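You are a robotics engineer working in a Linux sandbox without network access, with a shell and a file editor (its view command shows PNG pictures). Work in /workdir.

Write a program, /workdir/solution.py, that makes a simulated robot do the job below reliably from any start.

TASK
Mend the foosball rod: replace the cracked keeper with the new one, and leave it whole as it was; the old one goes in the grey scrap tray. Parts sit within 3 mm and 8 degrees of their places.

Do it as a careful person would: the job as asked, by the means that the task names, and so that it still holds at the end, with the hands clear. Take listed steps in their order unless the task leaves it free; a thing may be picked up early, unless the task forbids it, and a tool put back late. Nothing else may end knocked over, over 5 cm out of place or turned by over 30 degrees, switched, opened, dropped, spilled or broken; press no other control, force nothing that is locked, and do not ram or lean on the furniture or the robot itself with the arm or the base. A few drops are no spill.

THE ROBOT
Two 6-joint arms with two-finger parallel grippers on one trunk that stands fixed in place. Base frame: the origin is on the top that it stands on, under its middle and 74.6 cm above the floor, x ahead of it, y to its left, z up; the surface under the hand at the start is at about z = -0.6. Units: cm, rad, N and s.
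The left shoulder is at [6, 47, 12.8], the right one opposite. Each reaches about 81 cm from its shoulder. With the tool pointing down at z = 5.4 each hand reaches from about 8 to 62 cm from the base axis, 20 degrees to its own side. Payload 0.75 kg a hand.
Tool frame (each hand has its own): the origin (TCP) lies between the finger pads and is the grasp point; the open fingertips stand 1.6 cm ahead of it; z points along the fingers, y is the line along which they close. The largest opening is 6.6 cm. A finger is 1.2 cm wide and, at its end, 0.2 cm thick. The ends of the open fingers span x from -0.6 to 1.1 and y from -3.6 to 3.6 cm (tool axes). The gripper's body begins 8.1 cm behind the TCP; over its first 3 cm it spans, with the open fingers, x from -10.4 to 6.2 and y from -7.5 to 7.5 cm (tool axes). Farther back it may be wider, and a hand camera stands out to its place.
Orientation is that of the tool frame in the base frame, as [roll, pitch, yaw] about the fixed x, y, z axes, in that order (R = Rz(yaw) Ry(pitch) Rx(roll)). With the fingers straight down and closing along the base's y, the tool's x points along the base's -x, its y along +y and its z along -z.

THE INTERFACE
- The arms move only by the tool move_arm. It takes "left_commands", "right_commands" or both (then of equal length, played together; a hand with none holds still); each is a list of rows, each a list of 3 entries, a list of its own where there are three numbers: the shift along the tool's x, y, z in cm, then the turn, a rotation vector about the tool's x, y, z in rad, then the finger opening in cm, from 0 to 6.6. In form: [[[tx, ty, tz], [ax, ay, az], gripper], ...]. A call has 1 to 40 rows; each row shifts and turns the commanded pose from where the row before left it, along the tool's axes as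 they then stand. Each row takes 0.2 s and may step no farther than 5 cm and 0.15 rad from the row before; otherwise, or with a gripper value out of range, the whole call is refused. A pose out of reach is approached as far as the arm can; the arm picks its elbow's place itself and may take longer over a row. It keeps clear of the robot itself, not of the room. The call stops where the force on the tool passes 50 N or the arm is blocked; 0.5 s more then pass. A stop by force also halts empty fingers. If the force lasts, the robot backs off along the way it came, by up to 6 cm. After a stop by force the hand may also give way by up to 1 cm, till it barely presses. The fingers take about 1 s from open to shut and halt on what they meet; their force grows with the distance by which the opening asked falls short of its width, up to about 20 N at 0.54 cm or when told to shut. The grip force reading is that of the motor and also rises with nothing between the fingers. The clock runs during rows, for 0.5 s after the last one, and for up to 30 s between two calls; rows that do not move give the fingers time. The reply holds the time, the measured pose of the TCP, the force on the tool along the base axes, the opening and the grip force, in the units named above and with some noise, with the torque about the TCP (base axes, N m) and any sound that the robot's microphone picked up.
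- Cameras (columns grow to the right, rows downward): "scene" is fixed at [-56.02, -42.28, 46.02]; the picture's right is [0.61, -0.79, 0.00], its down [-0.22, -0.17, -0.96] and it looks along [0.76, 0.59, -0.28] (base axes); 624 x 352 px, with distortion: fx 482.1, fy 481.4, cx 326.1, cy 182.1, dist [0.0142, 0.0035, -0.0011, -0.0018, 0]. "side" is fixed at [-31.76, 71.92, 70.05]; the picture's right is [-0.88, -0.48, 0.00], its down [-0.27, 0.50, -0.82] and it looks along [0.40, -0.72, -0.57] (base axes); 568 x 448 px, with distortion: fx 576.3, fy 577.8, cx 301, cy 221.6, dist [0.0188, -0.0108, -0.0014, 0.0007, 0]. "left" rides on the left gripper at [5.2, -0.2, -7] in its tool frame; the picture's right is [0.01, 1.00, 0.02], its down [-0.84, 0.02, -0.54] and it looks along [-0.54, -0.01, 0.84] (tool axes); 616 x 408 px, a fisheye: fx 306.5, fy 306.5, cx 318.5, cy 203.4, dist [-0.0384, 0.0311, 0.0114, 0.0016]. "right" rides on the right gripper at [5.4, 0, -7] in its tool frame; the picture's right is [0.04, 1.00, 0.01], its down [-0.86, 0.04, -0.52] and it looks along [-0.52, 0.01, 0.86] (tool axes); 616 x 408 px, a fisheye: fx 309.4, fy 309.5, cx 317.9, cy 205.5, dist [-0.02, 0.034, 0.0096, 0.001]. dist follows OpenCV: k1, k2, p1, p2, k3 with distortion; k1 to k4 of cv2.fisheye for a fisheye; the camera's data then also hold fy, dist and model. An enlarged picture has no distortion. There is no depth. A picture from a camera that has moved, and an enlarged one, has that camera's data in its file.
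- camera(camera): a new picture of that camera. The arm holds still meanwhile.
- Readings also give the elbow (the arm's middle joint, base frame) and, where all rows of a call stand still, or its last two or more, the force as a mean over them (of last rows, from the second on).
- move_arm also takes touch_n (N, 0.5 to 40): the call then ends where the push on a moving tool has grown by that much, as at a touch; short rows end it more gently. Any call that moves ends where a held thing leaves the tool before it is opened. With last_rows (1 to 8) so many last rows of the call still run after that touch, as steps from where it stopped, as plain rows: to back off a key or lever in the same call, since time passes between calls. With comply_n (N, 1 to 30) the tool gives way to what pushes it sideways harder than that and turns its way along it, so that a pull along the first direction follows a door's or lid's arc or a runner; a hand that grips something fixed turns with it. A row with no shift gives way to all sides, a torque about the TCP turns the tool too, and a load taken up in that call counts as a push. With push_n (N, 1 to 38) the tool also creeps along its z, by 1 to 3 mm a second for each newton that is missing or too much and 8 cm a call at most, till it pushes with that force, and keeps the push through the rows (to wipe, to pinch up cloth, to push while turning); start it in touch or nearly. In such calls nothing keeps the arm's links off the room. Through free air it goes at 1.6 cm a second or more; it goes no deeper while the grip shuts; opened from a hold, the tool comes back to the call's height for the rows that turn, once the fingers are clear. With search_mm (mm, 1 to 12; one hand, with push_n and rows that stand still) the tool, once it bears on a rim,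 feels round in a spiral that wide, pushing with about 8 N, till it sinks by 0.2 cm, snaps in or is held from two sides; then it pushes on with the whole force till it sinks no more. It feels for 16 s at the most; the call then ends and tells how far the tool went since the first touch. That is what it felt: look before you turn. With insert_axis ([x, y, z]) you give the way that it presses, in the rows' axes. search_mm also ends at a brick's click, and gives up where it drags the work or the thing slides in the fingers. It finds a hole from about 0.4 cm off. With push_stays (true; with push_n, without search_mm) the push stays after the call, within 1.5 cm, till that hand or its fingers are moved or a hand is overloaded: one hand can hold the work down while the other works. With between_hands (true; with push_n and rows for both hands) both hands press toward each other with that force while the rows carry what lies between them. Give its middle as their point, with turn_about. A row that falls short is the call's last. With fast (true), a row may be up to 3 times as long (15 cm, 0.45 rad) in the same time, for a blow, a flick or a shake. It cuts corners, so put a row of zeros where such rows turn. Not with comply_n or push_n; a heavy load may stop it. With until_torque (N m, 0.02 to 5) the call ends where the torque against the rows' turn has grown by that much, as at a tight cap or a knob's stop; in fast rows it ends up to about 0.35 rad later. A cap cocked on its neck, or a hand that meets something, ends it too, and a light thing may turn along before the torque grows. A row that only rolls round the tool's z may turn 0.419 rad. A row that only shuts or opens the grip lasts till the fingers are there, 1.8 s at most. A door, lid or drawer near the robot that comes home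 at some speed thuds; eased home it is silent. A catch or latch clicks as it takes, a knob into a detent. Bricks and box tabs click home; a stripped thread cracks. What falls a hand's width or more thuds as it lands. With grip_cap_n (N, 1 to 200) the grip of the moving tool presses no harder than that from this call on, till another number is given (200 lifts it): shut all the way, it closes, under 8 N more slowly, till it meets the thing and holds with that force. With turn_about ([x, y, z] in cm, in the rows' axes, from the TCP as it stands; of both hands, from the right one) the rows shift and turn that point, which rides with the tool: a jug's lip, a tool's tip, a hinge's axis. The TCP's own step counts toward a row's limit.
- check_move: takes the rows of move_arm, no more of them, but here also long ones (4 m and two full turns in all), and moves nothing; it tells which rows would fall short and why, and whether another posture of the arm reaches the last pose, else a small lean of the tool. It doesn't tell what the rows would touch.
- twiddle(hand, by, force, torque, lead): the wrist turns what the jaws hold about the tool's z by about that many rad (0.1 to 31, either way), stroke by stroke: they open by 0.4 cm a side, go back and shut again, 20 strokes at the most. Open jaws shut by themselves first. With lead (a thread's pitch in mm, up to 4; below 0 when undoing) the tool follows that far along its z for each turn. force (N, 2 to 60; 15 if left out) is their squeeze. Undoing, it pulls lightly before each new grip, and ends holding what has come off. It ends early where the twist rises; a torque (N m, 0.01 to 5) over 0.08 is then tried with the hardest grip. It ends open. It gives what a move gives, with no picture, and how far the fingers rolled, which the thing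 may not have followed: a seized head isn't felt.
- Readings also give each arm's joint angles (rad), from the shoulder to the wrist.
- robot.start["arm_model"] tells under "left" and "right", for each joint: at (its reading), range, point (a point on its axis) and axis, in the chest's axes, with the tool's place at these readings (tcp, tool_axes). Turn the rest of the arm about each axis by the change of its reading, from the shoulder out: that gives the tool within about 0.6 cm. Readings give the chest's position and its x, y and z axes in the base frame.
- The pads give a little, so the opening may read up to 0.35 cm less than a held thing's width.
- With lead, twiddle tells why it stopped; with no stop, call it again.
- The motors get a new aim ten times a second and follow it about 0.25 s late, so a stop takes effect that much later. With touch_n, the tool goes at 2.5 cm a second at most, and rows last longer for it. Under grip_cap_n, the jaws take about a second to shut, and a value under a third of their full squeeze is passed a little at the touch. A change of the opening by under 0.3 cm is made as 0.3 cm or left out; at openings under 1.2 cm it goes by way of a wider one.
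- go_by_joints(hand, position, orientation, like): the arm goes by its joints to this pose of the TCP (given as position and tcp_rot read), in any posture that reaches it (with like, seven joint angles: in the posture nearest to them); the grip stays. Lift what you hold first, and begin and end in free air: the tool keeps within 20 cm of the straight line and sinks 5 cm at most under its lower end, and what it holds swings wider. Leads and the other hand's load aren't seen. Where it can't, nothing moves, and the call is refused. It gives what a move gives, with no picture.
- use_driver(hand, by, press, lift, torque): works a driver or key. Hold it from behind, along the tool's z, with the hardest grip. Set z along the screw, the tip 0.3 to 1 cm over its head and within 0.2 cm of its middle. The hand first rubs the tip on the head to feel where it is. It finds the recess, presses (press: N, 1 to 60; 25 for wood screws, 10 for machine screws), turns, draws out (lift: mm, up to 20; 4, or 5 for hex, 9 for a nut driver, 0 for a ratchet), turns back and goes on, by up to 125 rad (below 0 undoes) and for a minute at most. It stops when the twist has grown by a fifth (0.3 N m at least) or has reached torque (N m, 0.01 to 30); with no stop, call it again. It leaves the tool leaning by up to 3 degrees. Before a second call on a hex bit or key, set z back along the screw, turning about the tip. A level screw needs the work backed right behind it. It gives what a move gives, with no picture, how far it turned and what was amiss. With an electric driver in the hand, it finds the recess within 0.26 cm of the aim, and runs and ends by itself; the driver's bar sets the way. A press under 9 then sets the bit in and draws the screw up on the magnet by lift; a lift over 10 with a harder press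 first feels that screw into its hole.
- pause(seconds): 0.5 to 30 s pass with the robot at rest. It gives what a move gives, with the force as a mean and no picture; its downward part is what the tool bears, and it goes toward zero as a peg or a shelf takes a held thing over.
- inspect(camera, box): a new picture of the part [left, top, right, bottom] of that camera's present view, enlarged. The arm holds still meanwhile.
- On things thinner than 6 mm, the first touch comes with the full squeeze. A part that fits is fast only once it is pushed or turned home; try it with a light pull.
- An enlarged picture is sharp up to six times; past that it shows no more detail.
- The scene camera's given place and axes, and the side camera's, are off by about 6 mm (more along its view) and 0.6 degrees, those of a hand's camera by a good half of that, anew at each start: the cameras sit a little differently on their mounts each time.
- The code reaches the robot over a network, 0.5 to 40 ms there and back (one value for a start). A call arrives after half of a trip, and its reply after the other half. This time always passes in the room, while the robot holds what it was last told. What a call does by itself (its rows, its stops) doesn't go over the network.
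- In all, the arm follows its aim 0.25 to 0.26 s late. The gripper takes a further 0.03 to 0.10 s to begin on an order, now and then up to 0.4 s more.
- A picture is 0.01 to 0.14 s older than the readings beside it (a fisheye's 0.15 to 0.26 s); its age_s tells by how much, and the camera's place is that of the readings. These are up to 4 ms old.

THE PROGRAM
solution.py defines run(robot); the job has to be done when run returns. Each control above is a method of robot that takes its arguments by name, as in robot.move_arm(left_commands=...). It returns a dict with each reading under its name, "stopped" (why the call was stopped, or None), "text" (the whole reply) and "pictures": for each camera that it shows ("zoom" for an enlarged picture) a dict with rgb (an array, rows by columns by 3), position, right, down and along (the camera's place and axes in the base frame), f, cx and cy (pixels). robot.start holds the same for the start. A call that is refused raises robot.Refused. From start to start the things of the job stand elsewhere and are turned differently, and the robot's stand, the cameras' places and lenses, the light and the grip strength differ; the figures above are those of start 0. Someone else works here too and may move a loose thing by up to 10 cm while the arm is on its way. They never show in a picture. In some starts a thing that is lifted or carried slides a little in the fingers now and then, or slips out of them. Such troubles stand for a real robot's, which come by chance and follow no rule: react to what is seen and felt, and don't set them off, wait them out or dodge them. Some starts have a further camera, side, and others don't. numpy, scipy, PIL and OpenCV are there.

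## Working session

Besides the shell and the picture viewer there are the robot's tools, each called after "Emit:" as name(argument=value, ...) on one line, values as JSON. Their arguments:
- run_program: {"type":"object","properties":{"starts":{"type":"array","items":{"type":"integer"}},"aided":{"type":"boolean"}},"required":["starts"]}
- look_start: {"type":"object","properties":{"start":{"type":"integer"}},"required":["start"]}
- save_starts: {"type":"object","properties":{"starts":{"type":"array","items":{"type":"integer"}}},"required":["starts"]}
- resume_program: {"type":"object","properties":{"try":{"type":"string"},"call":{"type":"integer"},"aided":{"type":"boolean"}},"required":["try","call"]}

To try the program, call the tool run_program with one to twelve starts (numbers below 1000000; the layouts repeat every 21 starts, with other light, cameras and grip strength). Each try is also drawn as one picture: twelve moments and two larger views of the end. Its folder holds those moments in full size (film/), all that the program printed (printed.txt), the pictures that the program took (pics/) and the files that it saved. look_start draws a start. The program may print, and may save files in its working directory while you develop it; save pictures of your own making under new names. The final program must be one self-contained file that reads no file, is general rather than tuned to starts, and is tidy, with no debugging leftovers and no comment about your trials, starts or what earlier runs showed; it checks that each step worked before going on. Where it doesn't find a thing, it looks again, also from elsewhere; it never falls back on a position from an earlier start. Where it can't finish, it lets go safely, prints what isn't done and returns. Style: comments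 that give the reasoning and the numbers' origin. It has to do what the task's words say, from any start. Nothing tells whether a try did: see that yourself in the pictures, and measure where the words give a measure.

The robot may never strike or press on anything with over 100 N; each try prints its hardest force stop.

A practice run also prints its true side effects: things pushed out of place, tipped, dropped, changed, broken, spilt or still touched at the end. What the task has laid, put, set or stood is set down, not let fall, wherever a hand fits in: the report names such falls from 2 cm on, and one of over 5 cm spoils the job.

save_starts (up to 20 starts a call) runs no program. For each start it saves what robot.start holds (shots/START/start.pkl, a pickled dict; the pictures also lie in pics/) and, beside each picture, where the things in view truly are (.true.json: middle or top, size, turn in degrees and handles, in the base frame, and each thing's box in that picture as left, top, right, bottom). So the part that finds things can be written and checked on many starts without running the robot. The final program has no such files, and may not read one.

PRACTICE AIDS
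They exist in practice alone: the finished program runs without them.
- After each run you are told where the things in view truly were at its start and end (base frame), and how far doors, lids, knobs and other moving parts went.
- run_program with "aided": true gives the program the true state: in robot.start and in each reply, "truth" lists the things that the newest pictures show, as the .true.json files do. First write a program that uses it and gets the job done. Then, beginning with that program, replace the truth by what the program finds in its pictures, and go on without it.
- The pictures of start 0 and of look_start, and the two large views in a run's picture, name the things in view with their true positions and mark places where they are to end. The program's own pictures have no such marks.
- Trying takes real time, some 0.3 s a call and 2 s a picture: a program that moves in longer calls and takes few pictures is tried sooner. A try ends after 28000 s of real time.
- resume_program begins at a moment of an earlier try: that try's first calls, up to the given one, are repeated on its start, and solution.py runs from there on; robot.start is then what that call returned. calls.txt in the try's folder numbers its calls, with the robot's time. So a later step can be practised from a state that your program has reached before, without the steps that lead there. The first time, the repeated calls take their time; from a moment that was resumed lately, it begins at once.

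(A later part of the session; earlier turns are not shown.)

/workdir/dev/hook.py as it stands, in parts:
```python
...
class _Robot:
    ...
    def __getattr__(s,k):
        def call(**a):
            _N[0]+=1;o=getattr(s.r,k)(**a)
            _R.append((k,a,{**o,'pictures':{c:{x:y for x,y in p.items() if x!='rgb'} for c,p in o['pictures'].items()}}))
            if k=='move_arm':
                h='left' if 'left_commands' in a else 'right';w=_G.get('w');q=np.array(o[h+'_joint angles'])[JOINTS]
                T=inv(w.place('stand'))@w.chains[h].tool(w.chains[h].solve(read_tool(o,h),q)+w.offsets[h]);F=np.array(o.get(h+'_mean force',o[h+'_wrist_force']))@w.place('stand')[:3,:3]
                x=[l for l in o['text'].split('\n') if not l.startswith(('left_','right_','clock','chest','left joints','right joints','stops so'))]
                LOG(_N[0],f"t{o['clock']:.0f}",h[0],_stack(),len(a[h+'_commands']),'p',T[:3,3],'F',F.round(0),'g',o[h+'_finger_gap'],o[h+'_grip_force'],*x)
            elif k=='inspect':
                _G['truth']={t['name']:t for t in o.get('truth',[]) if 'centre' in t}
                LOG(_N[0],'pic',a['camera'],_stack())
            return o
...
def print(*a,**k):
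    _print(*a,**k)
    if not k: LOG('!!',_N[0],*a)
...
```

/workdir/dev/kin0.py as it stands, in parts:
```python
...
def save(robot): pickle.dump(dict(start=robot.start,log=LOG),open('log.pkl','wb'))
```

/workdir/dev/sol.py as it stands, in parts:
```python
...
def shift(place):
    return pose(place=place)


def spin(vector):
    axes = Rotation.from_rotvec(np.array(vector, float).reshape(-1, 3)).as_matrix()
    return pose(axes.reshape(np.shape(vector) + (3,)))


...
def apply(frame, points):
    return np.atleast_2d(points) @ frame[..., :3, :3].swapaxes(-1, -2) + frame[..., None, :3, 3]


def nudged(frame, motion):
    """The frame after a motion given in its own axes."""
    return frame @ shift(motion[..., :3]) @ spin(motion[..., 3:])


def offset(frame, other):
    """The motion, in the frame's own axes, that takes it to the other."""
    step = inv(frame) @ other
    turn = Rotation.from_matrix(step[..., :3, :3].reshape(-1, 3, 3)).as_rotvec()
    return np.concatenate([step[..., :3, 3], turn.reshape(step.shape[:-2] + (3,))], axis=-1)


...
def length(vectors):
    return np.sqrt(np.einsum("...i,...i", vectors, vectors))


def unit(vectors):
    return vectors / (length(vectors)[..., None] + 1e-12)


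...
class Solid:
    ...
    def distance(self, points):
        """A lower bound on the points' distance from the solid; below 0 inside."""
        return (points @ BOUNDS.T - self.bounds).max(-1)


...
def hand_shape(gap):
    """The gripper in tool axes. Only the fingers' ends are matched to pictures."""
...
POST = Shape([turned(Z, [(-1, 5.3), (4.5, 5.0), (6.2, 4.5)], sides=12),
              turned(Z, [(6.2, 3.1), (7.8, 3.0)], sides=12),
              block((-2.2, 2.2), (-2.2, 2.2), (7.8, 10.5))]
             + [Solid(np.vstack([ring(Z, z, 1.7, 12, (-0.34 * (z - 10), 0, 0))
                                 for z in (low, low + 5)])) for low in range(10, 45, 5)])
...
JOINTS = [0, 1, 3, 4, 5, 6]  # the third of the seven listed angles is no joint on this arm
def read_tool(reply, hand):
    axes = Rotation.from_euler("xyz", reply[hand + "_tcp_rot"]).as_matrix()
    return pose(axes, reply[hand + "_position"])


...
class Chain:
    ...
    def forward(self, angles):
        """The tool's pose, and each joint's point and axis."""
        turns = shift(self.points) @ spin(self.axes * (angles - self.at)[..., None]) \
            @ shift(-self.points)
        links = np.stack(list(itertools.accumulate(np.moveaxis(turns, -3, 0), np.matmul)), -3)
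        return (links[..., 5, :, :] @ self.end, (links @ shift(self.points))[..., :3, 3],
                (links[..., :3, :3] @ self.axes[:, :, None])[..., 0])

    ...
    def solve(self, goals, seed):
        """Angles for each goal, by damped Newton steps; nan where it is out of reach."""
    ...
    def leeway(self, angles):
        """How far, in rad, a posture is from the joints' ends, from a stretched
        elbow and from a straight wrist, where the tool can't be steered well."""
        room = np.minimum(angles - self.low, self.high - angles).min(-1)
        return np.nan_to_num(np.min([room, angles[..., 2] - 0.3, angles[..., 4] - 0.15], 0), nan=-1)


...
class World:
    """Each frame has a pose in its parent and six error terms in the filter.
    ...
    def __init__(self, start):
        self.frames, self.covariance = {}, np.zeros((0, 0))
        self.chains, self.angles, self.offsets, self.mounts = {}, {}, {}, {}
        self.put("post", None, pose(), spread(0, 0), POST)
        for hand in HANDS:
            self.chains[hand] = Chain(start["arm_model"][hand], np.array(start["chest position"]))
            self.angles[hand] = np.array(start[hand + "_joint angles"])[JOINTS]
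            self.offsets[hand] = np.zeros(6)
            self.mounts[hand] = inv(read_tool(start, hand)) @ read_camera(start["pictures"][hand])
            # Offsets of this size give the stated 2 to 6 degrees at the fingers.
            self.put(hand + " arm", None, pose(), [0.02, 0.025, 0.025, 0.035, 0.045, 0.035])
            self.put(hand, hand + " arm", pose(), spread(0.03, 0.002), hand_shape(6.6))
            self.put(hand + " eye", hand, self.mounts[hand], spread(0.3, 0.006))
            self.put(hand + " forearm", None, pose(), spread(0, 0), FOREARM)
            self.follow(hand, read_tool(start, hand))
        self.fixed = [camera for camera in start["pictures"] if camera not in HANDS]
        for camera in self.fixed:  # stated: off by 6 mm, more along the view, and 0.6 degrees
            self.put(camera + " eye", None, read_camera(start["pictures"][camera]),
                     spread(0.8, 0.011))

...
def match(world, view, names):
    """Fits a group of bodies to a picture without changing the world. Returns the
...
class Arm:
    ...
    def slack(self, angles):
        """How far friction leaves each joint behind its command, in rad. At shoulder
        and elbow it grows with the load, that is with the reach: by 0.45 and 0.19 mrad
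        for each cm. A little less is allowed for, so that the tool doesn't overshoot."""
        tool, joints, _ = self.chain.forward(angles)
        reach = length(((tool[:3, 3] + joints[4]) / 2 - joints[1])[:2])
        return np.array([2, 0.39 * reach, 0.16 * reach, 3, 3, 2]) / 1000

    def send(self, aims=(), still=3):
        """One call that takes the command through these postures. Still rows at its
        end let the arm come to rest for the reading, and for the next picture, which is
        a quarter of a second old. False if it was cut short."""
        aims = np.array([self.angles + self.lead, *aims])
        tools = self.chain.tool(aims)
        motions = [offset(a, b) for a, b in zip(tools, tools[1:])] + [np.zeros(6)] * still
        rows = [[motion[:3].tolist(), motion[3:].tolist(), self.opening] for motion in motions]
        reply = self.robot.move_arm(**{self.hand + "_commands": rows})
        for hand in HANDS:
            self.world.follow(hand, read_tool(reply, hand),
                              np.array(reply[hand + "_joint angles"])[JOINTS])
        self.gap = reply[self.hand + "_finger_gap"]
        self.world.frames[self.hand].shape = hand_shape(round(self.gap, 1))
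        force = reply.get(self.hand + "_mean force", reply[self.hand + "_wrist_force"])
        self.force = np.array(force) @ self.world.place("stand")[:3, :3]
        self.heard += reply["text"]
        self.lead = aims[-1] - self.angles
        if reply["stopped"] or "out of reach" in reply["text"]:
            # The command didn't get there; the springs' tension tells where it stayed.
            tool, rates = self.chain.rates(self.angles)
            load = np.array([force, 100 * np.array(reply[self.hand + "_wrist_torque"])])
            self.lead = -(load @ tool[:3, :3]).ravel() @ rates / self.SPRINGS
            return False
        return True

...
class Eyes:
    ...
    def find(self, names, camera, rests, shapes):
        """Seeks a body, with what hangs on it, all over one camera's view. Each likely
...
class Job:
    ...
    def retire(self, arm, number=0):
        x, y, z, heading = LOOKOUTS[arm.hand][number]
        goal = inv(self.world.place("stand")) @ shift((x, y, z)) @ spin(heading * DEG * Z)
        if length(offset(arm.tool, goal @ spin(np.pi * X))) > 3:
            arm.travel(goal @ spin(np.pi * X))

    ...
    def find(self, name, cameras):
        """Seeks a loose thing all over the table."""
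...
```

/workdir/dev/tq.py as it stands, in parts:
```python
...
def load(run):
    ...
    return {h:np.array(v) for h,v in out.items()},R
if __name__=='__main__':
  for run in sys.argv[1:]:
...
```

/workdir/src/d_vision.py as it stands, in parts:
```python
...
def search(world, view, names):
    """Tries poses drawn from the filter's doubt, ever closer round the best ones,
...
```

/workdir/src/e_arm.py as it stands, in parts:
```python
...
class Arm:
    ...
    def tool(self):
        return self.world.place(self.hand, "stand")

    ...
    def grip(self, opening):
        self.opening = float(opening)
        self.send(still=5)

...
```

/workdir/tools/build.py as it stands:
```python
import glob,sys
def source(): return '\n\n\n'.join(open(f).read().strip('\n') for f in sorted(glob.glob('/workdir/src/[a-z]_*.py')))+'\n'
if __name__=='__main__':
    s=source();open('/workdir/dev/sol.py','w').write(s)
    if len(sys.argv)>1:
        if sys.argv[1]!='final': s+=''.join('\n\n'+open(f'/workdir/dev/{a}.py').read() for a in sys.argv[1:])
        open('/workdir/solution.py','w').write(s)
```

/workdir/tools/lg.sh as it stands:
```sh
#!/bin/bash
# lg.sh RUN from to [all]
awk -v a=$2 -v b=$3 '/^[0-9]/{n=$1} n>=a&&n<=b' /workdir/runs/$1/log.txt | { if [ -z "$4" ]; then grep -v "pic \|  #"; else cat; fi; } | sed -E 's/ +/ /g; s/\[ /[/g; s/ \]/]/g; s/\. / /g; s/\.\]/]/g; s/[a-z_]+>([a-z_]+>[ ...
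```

View /workdir/runs/016_start19/film.png

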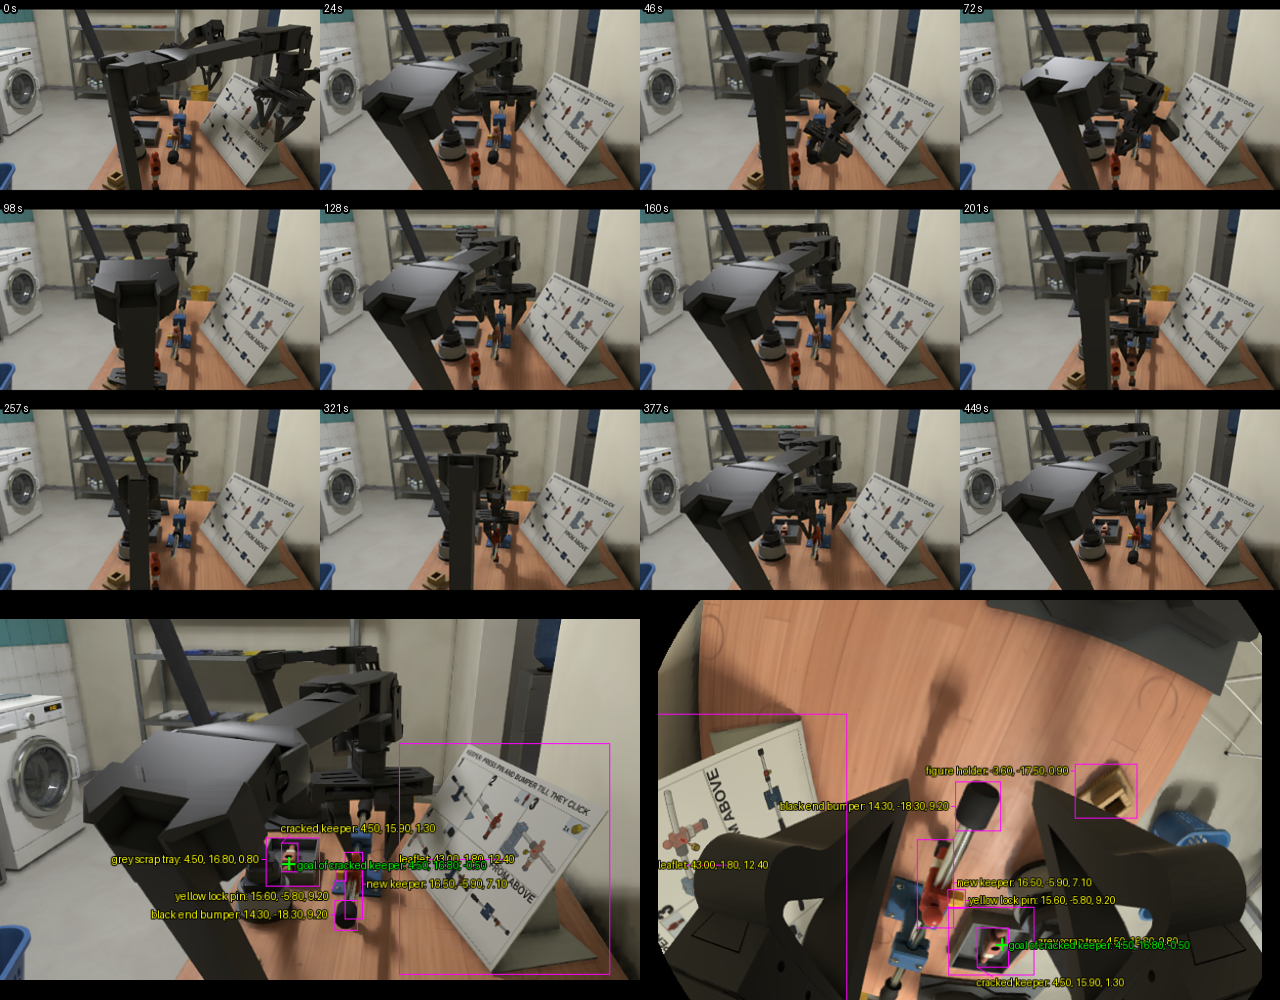

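```bash
cd /workdir && W=420 tools/lg.sh 016_start8 228 229; tools/lg.sh 016_start8 235 242; for r in 1 11 3 5; do echo == $r; grep -n "scrap" runs/016_start$r/log.txt | grep -v pic | sed -E 's/ +/ /g' | cut -d: -f2- | sed -E 's/step>//' | cut -c1-130; grep "let_go old" runs/016_start$r/log.txt; done
```

```text
228 t261 r step>scrap 17 p [-16.05 -15.31 -5.28] F [-14 -4 1] g 2.74 33.1 right hand out of reach, approached as far as the arm can: row 12 (row 12: the arm would meet the robot's body; short by 1.7 cm and 0.017 rad)
229 t262 r set_down>slide 5 p [-16.01 -15.36 -5.4] F [-13 -5 1] g 2.74 32.9 right hand out of reach, approached as far as the arm can: row 2 (row 2: the arm would meet the robot's body; short by 0.4 cm and 0.0 rad)
235 t268 r set_down>slide>relax 7 p [-16.12 -15.46 -5.33] F [-7 -3 1] g 2.74 32.8
236 t269 r set_down>let_go>grip 5 p [-16.15 -15.3 -5.35] F [-9 -3 1] g 4.25 0.1
237 t273 r set_down>let_go 14 p [-12.64 -13.26 -0.63] F [-13 -5 -2] g 4.25 0.0
== 1
163 t215 r scrap>carry>travel 36 p [-17.65 -13.44 4.24] F [18. 4. -4.] g 2.73 32.4
172 t219 r scrap>carry>travel 9 p [-17.81 -15.53 4.17] F [20. 5. -5.] g 2.73 32.8
180 t221 r scrap>settle 6 p [-18.28 -15.76 3.4 ] F [1. 0. 2.] g 2.73 33.0
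181 t224 r scrap>settle 9 p [-19.97 -15.53 -1.45] F [20. 4. -2.] g 2.73 33.1
182 t228 r scrap 17 p [-16.71 -15.6 -6.05] F [-1. -1. 9.] g 2.75 32.5
183 t229 r scrap>set_down>slide 5 p [-16.6 -15.61 -6.48] F [-4. -2. 7.] g 2.73 33.0
184 t231 r scrap>set_down>slide 5 p [-16.6 -15.6 -6.74] F [-4. -2. 11.] g 2.73 33.0
185 t233 r scrap>set_down>slide>relax 7 p [-16.6 -15.6 -6.76] F [-7. -2. 7.] g 2.73 33.4
186 t234 r scrap>set_down>let_go>grip 5 p [-16.39 -15.55 -7. ] F [-4. -1. 3.] g 4.23 0.1
187 t238 r scrap>set_down>let_go 14 p [-13.25 -15.65 -1.63] F [-15. -3. -1.] g 4.23 0.0
   => let_go old [-16.11 -15.68  -7.79  -0.85  89.97   0.68]
== 11
162 t191 r scrap>carry>travel 38 p [-18.77 -13.63 4.1 ] F [15. 4. -3.] g 2.76 32.8
170 t194 r scrap>settle 6 p [-18.84 -13.82 3.47] F [2. 0. 2.] g 2.76 32.9
171 t196 r scrap>settle 6 p [-19.2 -13.76 4.25] F [17. 4. -4.] g 2.76 32.4
172 t198 r scrap>settle 6 p [-18.89 -13.51 3.3 ] F [-11. -3. -1.] g 2.76 33.0
173 t200 r scrap>settle 6 p [-19.18 -13.56 4.05] F [-6. -1. -4.] g 2.76 32.8
174 t202 r scrap>settle 9 p [-21.66 -13.89 -0.33] F [ 9. 2. -1.] g 2.76 33.0
175 t206 r scrap 17 p [-16.25 -13.56 -6.25] F [-2. 0. 7.] g 2.77 32.6
176 t207 r scrap>set_down>slide 5 p [-16.26 -13.58 -6.6 ] F [2. 0. 7.] g 2.77 33.0
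177 t209 r scrap>set_down>slide 5 p [-16.29 -13.58 -6.76] F [12. 3. 8.] g 2.77 33.4
178 t210 r scrap>set_down>slide 5 p [-16.36 -13.58 -6.75] F [ 7. 2. 11.] g 2.77 32.8
179 t212 r scrap>set_down>slide>relax 7 p [-16.36 -13.59 -6.75] F [3. 1. 5.] g 2.77 31.8
180 t215 r scrap>set_down>let_go>grip 5 p [-16.37 -13.53 -6.73] F [-3. -0. 1.] g 4.27 0.1
181 t219 r scrap>set_down>let_go 14 p [-12.68 -13.48 -1.57] F [-12. -3. -2.] g 4.27 0.1
   => let_go old [-15.95 -13.54  -7.8    0.38  90.04  -0.06]
== 3
167 t209 r scrap>carry>travel 37 p [-16.89 -12.05 4.12] F [16. 3. -3.] g 2.76 22.1
175 t212 r scrap>settle 6 p [-17.03 -12.61 3.88] F [13. 3. -2.] g 2.76 22.1
176 t214 r scrap>settle 9 p [-19.8 -13.56 -0.53] F [18. 4. -2.] g 2.76 22.4
177 t217 r scrap 17 p [-15.26 -16.16 -3.91] F [-2. -1. 5.] g 2.76 22.0 right hand out of reach, approached as far as the arm can: 
178 t218 r scrap>set_down>slide 5 p [-15.25 -16.16 -3.94] F [-2. -0. 5.] g 2.76 21.9
179 t220 r scrap>set_down>slide 9 p [-15.22 -16.23 -4.02] F [-2. -1. 4.] g 2.76 21.8 right hand out of reach, approached as far as
180 t221 r scrap>set_down>slide 9 p [-15.22 -16.23 -4.02] F [-2. -0. 4.] g 2.76 22.3 right hand out of reach, approached as far as
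181 t222 r scrap>set_down>slide 9 p [-15.22 -16.23 -4.02] F [-2. -1. 4.] g 2.76 21.9 right hand out of reach, approached as far as
182 t222 r scrap>set_down>slide 9 p [-15.22 -16.23 -4.02] F [-1. -0. 4.] g 2.76 21.9 right hand out of reach, approached as far as
183 t224 r scrap>set_down>slide>relax 7 p [-15.2 -16.21 -4.04] F [9. 2. 0.] g 2.76 22.3
184 t226 r scrap>set_down>let_go>grip 5 p [-15.11 -16.31 -4.14] F [7. 1. 0.] g 4.26 0.1
185 t229 r scrap>set_down>let_go 14 p [-11.2 -14.99 1.59] F [-12. -4. -2.] g 4.26 0.0
   => let_go old [-13.96 -16.66  -7.77   4.5   89.59  -5.46]
== 5
160 t187 r scrap>carry>travel 36 p [ 3.05 -2.87 20.84] F [ 8. 1. -7.] g 2.76 26.1
161 t195 r scrap>carry>travel 36 p [-17.25 -9.72 4.37] F [3. 1. 1.] g 2.76 26.3
170 t199 r scrap>carry>travel 12 p [-15.64 -12. 3.33] F [-18. -4. 2.] g 2.76 25.8
179 t204 r scrap>carry>travel 14 p [-15.97 -10.21 4.92] F [17. 3. -5.] g 2.76 26.2
187 t207 r scrap>settle 8 p [-17.14 -9.9 3.73] F [15. 3. -4.] g 2.76 26.1
188 t209 r scrap>settle 9 p [-18.76 -11.19 -0.24] F [-0. -0. 4.] g 2.76 26.1
189 t211 r scrap>settle 6 p [-18.38 -11.07 -1.41] F [-19. -4. 0.] g 2.76 26.0
190 t213 r scrap>settle 6 p [-18.86 -11.12 -0.34] F [3. 1. 3.] g 2.76 26.4
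191 t214 r scrap>settle 6 p [-18.54 -11.13 -1.15] F [-14. -3. -0.] g 2.76 26.5
192 t218 r scrap 17 p [-15.74 -14.68 -5.81] F [-4. -1. 7.] g 2.76 26.5
193 t220 r scrap>set_down>slide 5 p [-15.82 -14.67 -5.91] F [-2. -0. 8.] g 2.76 26.1
194 t222 r scrap>set_down>slide 9 p [-15.87 -14.51 -6.58] F [10. 3. 8.] g 2.76 26.2
195 t224 r scrap>set_down>slide 5 p [-16. -14.54 -6.73] F [-2. -1. 13.] g 2.76 26.1
196 t226 r scrap>set_down>slide>relax 7 p [-16.03 -14.54 -6.74] F [7. 2. 3.] g 2.76 26.6
197 t228 r scrap>set_down>let_go>grip 5 p [-16.11 -14.6 -6.67] F [-1. -1. 3.] g 4.24 0.0
198 t231 r scrap>set_down>let_go 14 p [-13.85 -13.02 -0.7 ] F [-15. -4. -0.] g 4.24 0.0
   => let_go old [-15.91 -14.99  -7.69   2.95  90.91 -24.65]
```

```bash
cd /workdir && python3 tools/build.py && cat > dev/z1.py <<'E'
import pickle,glob
from sol import *
np.set_printoptions(precision=2,suppress=True,linewidth=200)
for f in sorted(glob.glob('/workdir/runs/01[2-6]*/replies.pkl')):
    s,R=pickle.load(open(f,'rb'));w=World(s);last=-9
    for i,(k,a,o) in enumerate(R):
        if k=='move_arm' and 'out of reach' in o['text']:
            if i-last<3: last=i;continue
            last=i
            h='left' if 'left_commands' in a else 'right';q=np.array(o[h+'_joint angles'])[JOINTS]
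            T,J,A=w.chains[h].forward(q)
            fa=np.linspace(J[4],J[2],34);d=np.array([x.distance(fa) for x in POST.solids]);ij=np.unravel_index(d.argmin(),d.shape)
            sk=hand_shape(2.7).skin;e=np.array([x.distance(apply(T,sk)) for x in POST.solids]);kl=np.unravel_index(e.argmin(),e.shape)
            print(f.split('/')[3],i+1,h,'fore',d.min().round(2),ij[0],ij[1],fa[ij[1]],'hand',e.min().round(2),kl[0],sk[kl[1]],o['text'][o['text'].find('(row'):][:50].split('\n')[0])
E
cd dev && python3 z1.py
```

```text
014_start12 262 left fore 9.3 6 0 [ 2.69  7.68 29.28] hand 0.23 3 [ 1.61 -1.71 -2.24] (row 3: the arm would meet the robot's body; short
014_start12 269 left fore 9.45 6 0 [ 2.85  7.74 29.34] hand 0.39 3 [ 1.61 -1.71 -2.24] (row 3: the arm would meet the robot's body; short
014_start12 276 left fore 9.51 6 0 [ 2.97  7.71 29.4 ] hand 0.37 3 [ 1.61 -1.71 -2.24] (row 3: the arm would meet the robot's body; short
014_start12 283 left fore 9.48 6 0 [ 2.96  7.66 29.51] hand 0.42 4 [ 2.5  -3.22 -5.5 ] (row 3: the arm would meet the robot's body; short
014_start12 290 left fore 9.5 6 0 [ 2.96  7.69 29.45] hand 0.5 4 [ 2.5  -3.22 -5.5 ] (row 3: the arm would meet the robot's body; short
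014_start12 297 left fore 9.33 6 0 [ 2.91  7.5  29.67] hand 0.43 4 [ 4.6 -1.2 -7.6] (row 3: the arm would meet the robot's body; short
014_start12 308 left fore 9.35 6 0 [ 2.91  7.54 29.26] hand 0.31 3 [ 1.61 -1.71 -2.24] (row 1: the arm would meet the robot's body; short
015_start12 172 right fore 4.28 5 6 [ 2.58  1.66 22.61] hand 2.12 0 [ 6.2 -1.2 -7.6] (row 13: the arm would meet the robot's body; shor
015_start12 178 right fore 4.27 5 6 [ 2.57  1.74 21.93] hand 1.68 0 [ 6.2 -1.2 -7.6] (row 6: the arm would meet the robot's body; short
015_start12 262 left fore 9.69 6 0 [ 3.24  7.69 29.4 ] hand 0.43 3 [ 1.61 -1.71 -2.24] (row 3: the arm would meet the robot's body; short
015_start5 373 left fore 8.46 5 0 [ 3.56  7.33 24.6 ] hand -0.01 3 [-2.7   2.48 -5.5 ] (row 2: the arm would meet the robot's body; short
016_start3 77 right fore 27.58 2 0 [  1.72 -29.78  21.58] hand 15.65 0 [ 6.2 -1.2 -7.6] (row 6: the arm would meet the robot's body; short
016_start3 177 right fore 4.04 5 5 [ 2.34  1.69 23.18] hand 1.64 5 [  3.    3.  -22.5] (row 12: the arm would meet the robot's body; shor
016_start8 228 right fore 3.59 5 7 [ 1.89  1.73 22.91] hand 2.57 5 [  3.    3.  -22.5] (row 12: the arm would meet the robot's body; shor
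```

```bash
cd /workdir && W=260 tools/lg.sh 016_start3 68 82; cat > dev/exp2.py <<'E'
def run(robot):
    import pickle
    job=Job(robot);w=job.world;out=[];rng=np.random.default_rng(1)
    for arm in job.arms: job.retire(arm)
    def post(arm,q):
        T,J,A=arm.chain.forward(q)
        fa=np.linspace(J[4],J[2],34);sk=apply(T,hand_shape(2.7).skin)
        return min(x.distance(fa).min() for x in POST.solids),min(x.distance(sk).min() for x in POST.solids)
    def ask(arm,T,q,kind):
        cur=arm.chain.tool(arm.angles+arm.lead)
        away=unit(T[:3,3]*(1,0,0)+(20,0,0))
        via=shift(12*away+6*Z)@T
        rows=[[m[:3].tolist(),m[3:].tolist(),2.7] for m in (offset(cur,via),offset(via,T))]
        try: o=robot.check_move(**{arm.hand+'_commands':rows});t=o['text']
        except robot.Refused as e: o={};t='REF '+str(e)
        if not out: print({k:v for k,v in o.items() if k!='pictures'})
        out.append((kind,arm.hand,q,t,o.get('clock')))
    def sample(lo,hi,tilt):
        return shift(rng.uniform(lo,hi))@spin(np.r_[rng.uniform(-tilt,tilt,2),0])@spin(rng.uniform(-np.pi,np.pi)*Z)@spin(np.pi*X)
    for arm in job.arms: arm.grip(2.7)
    for kind,arm,lo,hi,n in (('fore',job.right,(-2,10,2),(8,22,12),150),('hand',job.right,(0,-14,2),(14,14,12),150),('own',job.right,(-2,-38,1),(22,-24,6),120),('hand',job.left,(0,-4,2),(14,14,12),150)):
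        c=0
        while c<n:
            T=sample(lo,hi,0.7);q=arm.chain.solve(T,arm.chain.at*(1,0,0,0,0,0)+(0,0,1.5,0,1.4,0))
            if arm.chain.leeway(q)<0.06: continue
            f,h=post(arm,q)
            if kind=='fore' and not(2.5<f<6 and h>3) or kind=='hand' and not(f>7 and -1<h<3) : continue
            ask(arm,T,q,kind);c+=1
    pickle.dump((robot.start,out),open('guard.pkl','wb'))
E
python3 tools/build.py exp2
```

```text
 => check_hold bumper [14.74 -6.39 -5.46 0.19 -0.99 0.34] hand [0.05 -0 0.45] x [-0.98 0 -0.18]
71 t73 r park>settle 7 p [27.45 -6.36 -7.24] F [-1 1 5] g 3.06 21.9
72 t75 r park>settle 6 p [27.68 -6.57 -7.64] F [-1 1 5] g 3.06 22.2
73 t77 r park>set_down>slide 5 p [27.79 -6.5 -7.82] F [-1 1 5] g 3.06 22.0
74 t78 r park>set_down>slide 5 p [27.79 -6.5 -7.82] F [-1 1 5] g 3.06 21.8
75 t80 r park>set_down>slide 9 p [27.81 -6.5 -7.84] F [-0 -1 5] g 3.06 22.0
76 t83 r park>set_down>slide 9 p [27.95 -6.42 -7.93] F [1 2 2] g 3.06 21.9
77 t85 r park>set_down>slide 9 p [27.97 -6.42 -7.94] F [-0 1 2] g 3.06 22.4 right hand out of reach, approached as far as the arm can: row 6 (row 6: the arm would meet the robot's body; short by 0.3 cm and 0.0 rad)
78 t86 r park>set_down>slide>relax 7 p [27.97 -6.42 -7.94] F [-0 0 2] g 3.06 21.9
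79 t88 r park>set_down>let_go>grip 5 p [27.97 -6.42 -7.94] F [-0 0 2] g 4.58 0.1
80 t92 r park>set_down>let_go 14 p [29.41 -6.36 -1.43] F [-2 1 -6] g 4.58 0.1
```

Emit:
run_program(starts=[3])

```text
start 3: the program ran to its end; ended at 53 s after 574 calls; force stops 0; side effects: none; picture: runs/017_start3/film.png
truly, at the start (base frame, cm): new keeper middle [17.3, -14.1, 6.5], turned 101.0 degrees; yellow lock pin middle [13.6, 0.1, 9.9], turned -100.0 degrees; black end bumper middle [12.4, -12.4, 9.9], turned 80.0 degrees; cracked keeper middle [14.6, 0.0, 7.8], turned -100.0 degrees; grey scrap tray top [0.8, 19.6, 0.4], turned -96.0 degrees; leaflet middle [37.3, -9.9, 13.2], turned -93.0 degrees; grey scrap tray middle [0.8, 19.6, 1.8], turned -96.0 degrees; figure holder middle [-1.7, -10.6, 1.6], turned -108.0 degrees
truly, at the end (base frame, cm): new keeper middle [17.3, -14.1, 6.5], turned 101.0 degrees; yellow lock pin middle [13.6, 0.1, 9.9], turned -100.0 degrees; black end bumper middle [12.4, -12.4, 9.9], turned 80.0 degrees; cracked keeper middle [14.6, 0.0, 7.8], turned -100.0 degrees; grey scrap tray top [0.8, 19.6, 0.4], turned -96.0 degrees; leaflet middle [37.3, -9.9, 13.2], turned -93.0 degrees; figure holder middle [-1.7, -10.6, 1.6], turned -108.0 degrees; grey scrap tray middle [0.8, 19.6, 1.8], turned -96.0 degrees
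{'stopped': None, 'text': 'right hand would fall short: row 1 (row 1: the arm is stretched; short by 1.5 cm and 0.035 rad; another posture of the arm reaches the last pose)', 'right hand would fall short': 'row 1 (row 1: the arm is stretched; short by 1.5 cm and 0.035 rad; another posture of the arm reaches the last pose)'}
```

```bash
cd /workdir && cat > dev/z2.py <<'E'
import pickle,re,collections
from sol import *
np.set_printoptions(precision=2,suppress=True,linewidth=200)
s,out=pickle.load(open('/workdir/runs/017_start3/guard.pkl','rb'));w=World(s)
if __name__=='__main__':
  C=collections.Counter((k,re.sub(r'\d+\.\d+','#',t)) for k,h,q,t,c in out)
  for k,v in sorted(C.items()): print(v,k[0],k[1][:230].replace('the arm would meet the robot\'s body','BODY').replace('; short by # cm and # rad','').replace('another posture of the arm reaches the last pose','ALT').replace('would fall short','')[:120])
E
cd dev && python3 z2.py
```

```text
72 fore every row is in reach
25 fore right hand : row 1 (row 1: the arm is stretched; ALT)
21 fore right hand : row 1, 2 (row 1: the arm is stretched; ALT)
5 fore right hand : row 1, 2 (row 1: BODY; ALT)
21 fore right hand : row 2 (row 2: BODY; ALT)
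6 fore right hand : row 2 (row 2: BODY; no clear posture reaches the last pose from here; it does with the tool turned by [#, #
198 hand every row is in reach
4 hand left hand : row 1 (row 1: joint 5 at its end (1 is at the shoulder); ALT)
2 hand left hand : row 1 (row 1: joint 6 at its end (1 is at the shoulder); ALT)
1 hand left hand : row 1 (row 1: the arm is stretched; ALT)
1 hand left hand : row 1, 2 (row 1: joint 5 at its end (1 is at the shoulder); no clear posture reaches the last pose from here
1 hand left hand : row 1, 2 (row 1: joint 5 at its end (1 is at the shoulder); no clear posture reaches the last pose from here
1 hand left hand : row 1, 2 (row 1: joint 5 at its end (1 is at the shoulder); no clear posture reaches the last pose from here
20 hand left hand : row 1, 2 (row 1: joint 6 at its end (1 is at the shoulder); ALT)
2 hand left hand : row 1, 2 (row 1: joint 6 at its end (1 is at the shoulder); no clear posture reaches the last pose from here
12 hand left hand : row 2 (row 2: BODY; no clear posture reaches the last pose from here)
1 hand left hand : row 2 (row 2: BODY; no clear posture reaches the last pose from here; it does with the tool turned by [#, #,
2 hand left hand : row 2 (row 2: BODY; no clear posture reaches the last pose from here; it does with the tool turned by [#, #,
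1 hand left hand : row 2 (row 2: BODY; no clear posture reaches the last pose from here; it does with the tool turned by [#, -#
1 hand left hand : row 2 (row 2: BODY; no clear posture reaches the last pose from here; it does with the tool turned by [-#, #
1 hand left hand : row 2 (row 2: BODY; no clear posture reaches the last pose from here; it does with the tool turned by [-#, -
2 hand left hand : row 2 (row 2: BODY; no clear posture reaches the last pose from here; it does with the tool turned by [-#, -
6 hand right hand : row 1 (row 1: joint 5 at its end (1 is at the shoulder); ALT)
1 hand right hand : row 1 (row 1: joint 6 at its end (1 is at the shoulder); ALT)
4 hand right hand : row 1 (row 1: the arm is stretched; ALT)
3 hand right hand : row 1, 2 (row 1: joint 5 at its end (1 is at the shoulder); no clear posture reaches the last pose from her
4 hand right hand : row 1, 2 (row 1: joint 6 at its end (1 is at the shoulder); ALT)
1 hand right hand : row 1, 2 (row 1: joint 6 at its end (1 is at the shoulder); no clear posture reaches the last pose from her
1 hand right hand : row 1, 2 (row 1: the arm is stretched; ALT)
1 hand right hand : row 2 (row 2: joint 6 at its end (1 is at the shoulder); no clear posture reaches the last pose from here; 
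13 hand right hand : row 2 (row 2: BODY; no clear posture reaches the last pose from here)
3 hand right hand : row 2 (row 2: BODY; no clear posture reaches the last pose from here; it does with the tool turned by [#, #
2 hand right hand : row 2 (row 2: BODY; no clear posture reaches the last pose from here; it does with the tool turned by [#, #
2 hand right hand : row 2 (row 2: BODY; no clear posture reaches the last pose from here; it does with the tool turned by [#, -
6 hand right hand : row 2 (row 2: BODY; no clear posture reaches the last pose from here; it does with the tool turned by [-#, 
1 hand right hand : row 2 (row 2: BODY; no clear posture reaches the last pose from here; it does with the tool turned by [-#, 
1 hand right hand : row 2 (row 2: BODY; no clear posture reaches the last pose from here; it does with the tool turned by [-#, 
1 hand right hand : row 2 (row 2: BODY; no clear posture reaches the last pose from here; it does with the tool turned by [-#, 
68 own every row is in reach
1 own right hand : row 1 (row 1: joint 6 at its end (1 is at the shoulder); ALT)
8 own right hand : row 1, 2 (row 1: joint 6 at its end (1 is at the shoulder); ALT)
1 own right hand : row 1, 2 (row 1: joint 6 at its end (1 is at the shoulder); no clear posture reaches the last pose from her
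1 own right hand : row 1, 2 (row 1: joint 6 at its end (1 is at the shoulder); no clear posture reaches the last pose from her
1 own right hand : row 1, 2 (row 1: joint 6 at its end (1 is at the shoulder); no clear posture reaches the last pose from her
1 own right hand : row 1, 2 (row 1: joint 6 at its end (1 is at the shoulder); no clear posture reaches the last pose from her
1 own right hand : row 1, 2 (row 1: joint 6 at its end (1 is at the shoulder); no clear posture reaches the last pose from her
1 own right hand : row 1, 2 (row 1: joint 6 at its end (1 is at the shoulder); no clear posture reaches the last pose from her
4 own right hand : row 1, 2 (row 1: BODY; no clear posture reaches the last pose from here)
1 own right hand : row 1, 2 (row 1: BODY; no clear posture reaches the last pose from here; it does with the tool turned by [-
4 own right hand : row 2 (row 2: BODY; ALT)
10 own right hand : row 2 (row 2: BODY; no clear posture reaches the last pose from here)
4 own right hand : row 2 (row 2: BODY; no clear posture reaches the last pose from here; it does with the tool turned by [-#, 
5 own right hand : row 2 (row 2: BODY; no clear posture reaches the last pose from here; it does with the tool turned by [-#, 
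5 own right hand : row 2 (row 2: BODY; no clear posture reaches the last pose from here; it does with the tool turned by [-#, 
4 own right hand : row 2 (row 2: BODY; no clear posture reaches the last pose from here; it does with the tool turned by [-#, 
```

```bash
cd /workdir && cat > dev/z3.py <<'E'
from z2 import *
D=collections.defaultdict(list)
for k,h,q,t,c in out:
    if 'every row' in t or ': row 1 (' in t: lab=0
    elif ': row 2 (' in t and 'body' in t: lab=float(re.search(r'short by (\d+\.\d+)',t)[1])
    else: continue
    D[k].append((h,q,lab))
if __name__=='__main__':
  for k in ('fore','hand'):
    r=[]
    for h,q,lab in D[k]:
        T,J,A=w.chains[h].forward(q);fa=np.linspace(J[4],J[2],34);S=hand_shape(2.7).skin;sk=apply(T,S)
        d=np.array([x.distance(fa if k=='fore' else sk) for x in POST.solids]);i,j=np.unravel_index(d.argmin(),d.shape)
        r.append((d.min(),lab,i,j,(fa if k=='fore' else sk)[j],S[j] if k=='hand' else 0))
    for lo in np.arange(-1,6,0.25):
        x=[a for a in r if lo<=a[0]<lo+.25]
        if x: print(k,lo,'ok',sum(a[1]==0 for a in x),'bad',sum(a[1]>0 for a in x),'|',' '.join(f'{a[3] if k=="fore" else a[2]}{"X" if a[1] else ""}' for a in sorted(x,key=lambda a:a[3] if k=='fore' else a[2])))
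  print(w.chains['right'].points)
  r=[]
  for h,q,lab in D['own']:
    T,J,A=w.chains[h].forward(q);S=hand_shape(2.7).skin;sk=apply(T,S);d=length(sk[:,:2]-J[0][:2]);j=d.argmin()
    r.append((sk[:,2].min(),d[j],sk[j,2],q[2],lab))
  r=np.array(r);print(r[r[:,4]>0][np.argsort(r[r[:,4]>0][:,0])].round(1).tolist());ok=r[r[:,4]==0];print(np.sort(ok[:,0])[:8],np.sort(ok[:,1])[:8],np.sort(ok[:,3])[-8:])
E
cd dev && python3 z3.py
```

```text
fore 2.5 ok 0 bad 7 | 8X 9X 10X 10X 10X 10X 11X
fore 2.75 ok 1 bad 7 | 8X 9X 9X 9X 10X 11X 11X 12
fore 3.0 ok 2 bad 2 | 9X 9X 11 11
fore 3.25 ok 4 bad 6 | 8 8X 8X 9X 9X 10X 10X 11 12 12
fore 3.5 ok 7 bad 3 | 7X 8 8 9X 9 9 9X 10 11 12
fore 3.75 ok 10 bad 2 | 7 7 8 8 8 8X 9 10 10 11 11X 11
fore 4.0 ok 12 bad 0 | 6 6 7 8 8 8 8 9 9 9 11 14
fore 4.25 ok 6 bad 0 | 6 8 8 9 10 10
fore 4.5 ok 10 bad 0 | 5 6 7 7 7 8 8 9 10 10
fore 4.75 ok 10 bad 0 | 7 7 7 7 8 8 8 10 11 11
fore 5.0 ok 8 bad 0 | 4 5 6 7 8 9 10 10
fore 5.25 ok 12 bad 0 | 4 5 6 6 7 7 8 8 9 9 10 11
fore 5.5 ok 6 bad 0 | 6 6 7 7 9 9
fore 5.75 ok 9 bad 0 | 5 5 6 6 7 8 8 9 10
hand -1.0 ok 3 bad 21 | 0X 0X 0 0X 0X 1X 1X 2X 2X 3 3X 3X 3X 3X 3X 4X 4X 4X 4 4X 4X 5X 5X 5X
hand -0.75 ok 3 bad 11 | 0X 0X 0X 0X 0 0X 0X 2X 2X 3 3X 4 4X 4X
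hand -0.5 ok 8 bad 10 | 0X 2X 2 2X 3X 3X 3 3 3X 3 3X 3 3 4 4X 4 4X 4X
hand -0.25 ok 13 bad 5 | 0 0X 0 0X 0 0 0 2 2X 2 2 2 2X 2 4 4 4 5X
hand 0.0 ok 12 bad 2 | 0 0 1X 2 3 3 4 4 4 4 4X 5 5 5
hand 0.25 ok 13 bad 0 | 0 0 0 0 0 2 2 2 2 4 4 4 4
hand 0.5 ok 10 bad 0 | 0 0 0 3 3 3 3 3 4 4
hand 0.75 ok 24 bad 0 | 0 0 0 0 0 0 2 2 2 3 3 3 3 3 3 3 3 3 4 4 4 4 4 4
hand 1.0 ok 13 bad 0 | 0 0 0 0 0 0 2 2 2 3 3 4 4
hand 1.25 ok 17 bad 0 | 0 0 0 0 0 1 2 2 2 2 3 3 3 4 4 4 5
hand 1.5 ok 17 bad 0 | 0 0 0 0 0 0 0 3 3 3 3 3 3 4 4 4 4
hand 1.75 ok 22 bad 0 | 0 0 0 0 0 0 2 2 2 3 3 3 3 3 3 4 4 4 4 4 4 4
hand 2.0 ok 18 bad 0 | 0 0 0 0 0 0 1 2 2 2 3 3 3 3 3 4 4 5
hand 2.25 ok 14 bad 0 | 0 0 0 2 2 3 3 3 3 4 4 4 4 4
hand 2.5 ok 19 bad 0 | 0 0 0 0 0 2 2 2 2 2 3 3 3 3 3 4 4 4 4
hand 2.75 ok 10 bad 0 | 0 0 0 1 2 3 3 3 4 5
[[  6.01 -46.99   8.01]
 [  6.01 -46.99  12.81]
 [ 14.05 -32.71  38.63]
 [ 23.45 -16.02  44.42]
 [ 28.14  -7.68  47.31]
 [ 28.05  -7.79  36.84]]
[[-0.7, 8.6, 11.8, 2.6, 0.4], [-0.4, 5.3, 11.5, 2.8, 9.5], [-0.2, 7.4, 6.1, 2.8, 5.0], [-0.1, 8.4, 9.3, 2.7, 2.4], [0.0, 2.3, 19.8, 3.0, 5.5], [0.1, 8.0, 15.4, 2.6, 12.6], [0.3, 11.8, 1.9, 2.5, 5.4], [0.5, 7.2, 11.6, 2.7, 2.6], [0.6, 6.4, 9.6, 2.8, 2.7], [0.6, 1.8, 8.2, 2.9, 6.3], [1.0, 11.7, 3.7, 2.4, 4.5], [1.2, 2.3, 8.1, 3.0, 9.9], [1.9, 7.6, 9.8, 2.7, 2.0], [2.3, 6.4, 13.1, 2.8, 0.4], [2.5, 5.6, 14.1, 2.7, 8.2], [2.6, 8.7, 4.9, 2.6, 12.2], [2.6, 4.0, 23.1, 2.9, 6.2], [2.7, 7.1, 13.0, 2.8, 0.8], [2.8, 6.2, 13.2, 2.8, 0.4], [2.8, 3.2, 24.0, 2.9, 5.6], [2.9, 11.2, 15.5, 2.5, 7.5], [3.0, 10.3, 16.1, 2.5, 5.2], [3.2, 2.9, 18.3, 3.0, 4.9], [3.2, 1.0, 22.0, 3.0, 4.9], [3.2, 0.7, 25.4, 2.9, 7.7], [3.3, 5.9, 15.5, 2.6, 9.5], [3.3, 3.1, 15.0, 2.8, 6.3], [3.4, 7.4, 15.5, 2.6, 8.1], [3.5, 6.3, 14.4, 2.7, 10.0], [3.6, 7.9, 15.0, 2.6, 4.7], [3.7, 3.1,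 19.3, 3.0, 7.2], [4.8, 1.8, 12.5, 2.9, 8.4]]
[-1.1  -0.95 -0.82 -0.68 -0.5  -0.45 -0.36 -0.33] [5.53 8.76 8.85 8.96 9.67 9.7  9.76 9.95] [2.66 2.68 2.69 2.71 2.73 2.78 2.79 2.84]
```

```bash
cd /workdir && cat > dev/z4.py <<'E'
import pickle,glob,re
from sol import *
np.set_printoptions(precision=1,suppress=True,linewidth=200)
D=[]
for n,f in enumerate(sorted(glob.glob('/workdir/runs/01[4-6]*/replies.pkl'))):
    s,R=pickle.load(open(f,'rb'));w=World(s);prev={};kind={}
    for l in open(f.replace('replies.pkl','log.txt')):
        m=re.match(r'(\d+) t\d+ \w (\S+)',l)
        if m: kind[int(m[1])]=m[2]
    for i,(k,a,o) in enumerate(R):
        if k!='move_arm': continue
        h='left' if 'left_commands' in a else 'right';c=w.chains[h];q=c.solve(read_tool(o,h),np.array(o[h+'_joint angles'])[JOINTS])
        free=not re.search('slide|relax|let_go|scrap$',kind.get(i+1,'slide')) and 'out of reach' not in o['text']
        if h in prev:
            q0,d0=prev[h];T=c.tool(q0);P=[q0]
            for r in a[h+'_commands']: T=nudged(T,np.r_[r[0],r[1]]);P.append(c.solve(T,P[-1]))
            P=np.array(P);dc=P[-1]-q0;dq=q-q0
            if np.abs(dc).max()<1e-6: continue
            mono=np.abs(np.abs(np.diff(P,axis=0)).sum(0)-np.abs(dc))<1e-3
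            d=np.where(mono&(np.abs(dq)>0.002)&free,np.sign(dq),0)
            if length(dq)<0.25:
                tool,J,_=c.forward(q);reach=length(((tool[:3,3]+J[4])/2-J[1])[:2]);re_=length(((tool[:3,3]+J[4])/2-J[2])[:2])
                for j in range(6):
                    if d[j]*d0[j]<0: D.append((n,h=='left',j,reach,re_,500*(dc[j]-dq[j])*d[j],1000*abs(dq[j]),d[j]))
        else: d=np.zeros(6)
        prev[h]=q,d
D=np.array(D);np.save('/tmp/slack.npy',D)
for j in range(6):
    for lo in range(15,75,10):
        x=D[(D[:,2]==j)&(D[:,3]>=lo)&(D[:,3]<lo+10)]
        if len(x)>3 and (j in(1,2) or lo in(35,55)): print(j,lo,len(x),'slack q',np.percentile(x[:,5],[10,50,90]),'per cm',(np.median(x[:,5]/x[:,3])).round(2),'small',np.median(x[x[:,6]<12,5]).round(1),'big',np.median(x[x[:,6]>=12,5]).round(1))
E
cd dev && python3 z4.py 2>/dev/null
```

```text
0 35 24 slack q [-0.1  2.   4.4] per cm 0.05 small 2.0 big 2.1
0 55 8 slack q [0.6 1.3 1.9] per cm 0.02 small 1.3 big 0.9
1 15 28 slack q [ 7.5 10.9 14. ] per cm 0.53 small 11.9 big 10.9
1 25 19 slack q [12.5 13.9 17.1] per cm 0.46 small 13.7 big 14.2
1 35 27 slack q [13.7 15.6 18.7] per cm 0.37 small 14.6 big 15.9
1 45 20 slack q [15.4 18.  21.7] per cm 0.39 small 20.1 big 16.0
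1 55 29 slack q [17.1 21.4 27.6] per cm 0.36 small 23.2 big 21.1
2 15 9 slack q [5.8 7.6 9.3] per cm 0.4 small nan big 7.6
2 25 44 slack q [5.5 7.2 9.3] per cm 0.26 small 6.7 big 8.1
2 35 35 slack q [3.4 5.9 8.9] per cm 0.13 small 5.9 big 5.1
2 45 22 slack q [ 3.6  6.4 10.1] per cm 0.14 small 6.8 big 4.8
2 55 32 slack q [-2.2  2.6  8.2] per cm 0.04 small 6.1 big 2.5
3 35 57 slack q [-1.9  1.4  3.8] per cm 0.03 small 1.6 big 0.9
3 55 31 slack q [-2.1  0.5  2.6] per cm 0.01 small 0.5 big 0.4
4 35 18 slack q [0.4 2.2 3.8] per cm 0.05 small 3.1 big 1.2
4 55 25 slack q [-3.5  0.4  3.7] per cm 0.01 small 1.0 big -0.8
5 35 47 slack q [-2.7  0.9  4.3] per cm 0.02 small 1.4 big 0.3
5 55 26 slack q [-2.8 -0.   2. ] per cm -0.0 small 0.8 big -1.4
```

```bash
cd /workdir && cat dev/replay.py tools/ed.py tools/pics.py; cat dev/y5.py | head -30
```

```text
"""replay(run, upto) -> namespace of the program, job, with the state just after call `upto`"""
import pickle,glob,os,cv2,sys,numpy as np
class Stop(BaseException): pass
def replay(run,upto,own=True):
    D=f'/workdir/runs/{run}';start,R=pickle.load(open(D+'/replies.pkl','rb'))
    files=iter(sorted([f for f in glob.glob(D+'/pics/*.png') if '/000_' not in f],key=lambda f:int(os.path.basename(f).split('_')[0])))
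    class Rb:
        Refused=type('Refused',(Exception,),{});n=0
        def __getattr__(s,k):
            def call(**a):
                if s.n>=min(upto,len(R)): raise Stop
                kk,aa,o=R[s.n];s.n+=1
                if kk!=k: print('diverged at',s.n);raise Stop
                o={**o,'pictures':{c:{**p,'rgb':cv2.imread(next(files))[:,:,::-1].copy()} for c,p in o['pictures'].items()}}
                return o
            return call
    r=Rb();r.start=start;os.makedirs('/tmp/rp',exist_ok=True);os.chdir('/tmp/rp');g={'__name__':'sol'}
    exec(compile(open(D+'/solution.py' if own else '/workdir/solution.py').read(),'solution.py','exec'),g)
    init=g['Job'].__init__
    def i(s,robot): init(s,robot);g['job']=s
    g['Job'].__init__=i;vi=g['View'].__init__
    def v(s,*a): vi(s,*a);g['last_view']=s
    g['View'].__init__=v
    try: g['run'](r)
    except Stop: pass
    except g['Setback'] as e: print('setback',e)
    os.chdir('/workdir');g.pop('__name__');return g
def sub(f,a,b,n=1):
    f='/workdir/'+f;s=open(f).read();assert s.count(a)>=1,(f,a);assert n==0 or s.count(a)==n,(f,a,s.count(a));open(f,'w').write(s.replace(a,b))
def cut(f,a,b,new):
    f='/workdir/'+f;s=open(f).read();i=s.index(a);j=s.index(b,i) if b else len(s);open(f,'w').write(s[:i]+new+s[j:])
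import sys,cv2,glob,numpy as np,os;sys.path.insert(0,'/workdir/dev')
from show import sheet
if os.path.exists('/workdir/pics/m.png'): os.remove('/workdir/pics/m.png')
S=int(sys.argv[2]);t=[];D=f'/workdir/runs/{sys.argv[1]}'
calls=[l.split()[0] for l in open(D+'/calls.txt') if l.split()[3:4] in(['inspect'],['camera'])];files=sorted([f for f in glob.glob(D+'/pics/*.png') if '/000_' not in f],key=lambda f:int(os.path.basename(f).split('_')[0]))
for n in sys.argv[3:]:
    im=cv2.imread(files[calls.index(n)]);k=S/max(im.shape);im=cv2.resize(im,None,fx=k,fy=k,interpolation=cv2.INTER_AREA)
    o=np.zeros((S,S,3),np.uint8);o[:im.shape[0],:im.shape[1]]=im[:S,:S];cv2.putText(o,n,(2,12),0,.45,(0,255,255),1);t.append(o)
sheet(t,min(len(t),1240//S))
from sol import *
import pickle,re
np.set_printoptions(precision=2,suppress=True,linewidth=200)
for run in ('015_start9','015_start5','015_start12','015_start10','014_start4'):
    start,R=pickle.load(open(f'/workdir/runs/{run}/replies.pkl','rb'));w=World(start)
    L={int(l.split()[0]):l for l in open(f'/workdir/runs/{run}/log.txt') if l[0].isdigit()}
    for h in HANDS:
        arm=Arm(None,w,h);q0=None;D=[]
        for i,(k,a,o) in enumerate(R):
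            if k!='move_arm' or h+'_commands' not in a: continue
            q=arm.chain.solve(read_tool(o,h),np.array(o[h+'_joint angles'])[JOINTS])
            tool,rates=arm.chain.rates(q);load=np.array([o[h+'_mean force'] if h+'_mean force' in o else o[h+'_wrist_force'],100*np.array(o[h+'_wrist_torque'])])
            lead=-(load@tool[:3,:3]).ravel()@rates/arm.SPRINGS
            if q0 is not None and re.search('(settle|lift|let_go) ',L[i+1]):
                D.append(np.where(abs(q-q0)>0.02,[lead*np.sign(q-q0)/arm.slack(q),np.sign(q-q0)],np.nan))
            q0=q
        D=np.array(D);import warnings;warnings.simplefilter('ignore')
        print(run,h[0],'+',np.nanmean(np.where(D[:,1]>0,D[:,0],np.nan),0),'-',np.nanmean(np.where(D[:,1]<0,D[:,0],np.nan),0),'sd',np.nanstd(D[:,0],0))
print([k for k in o if 'right' in k])
```

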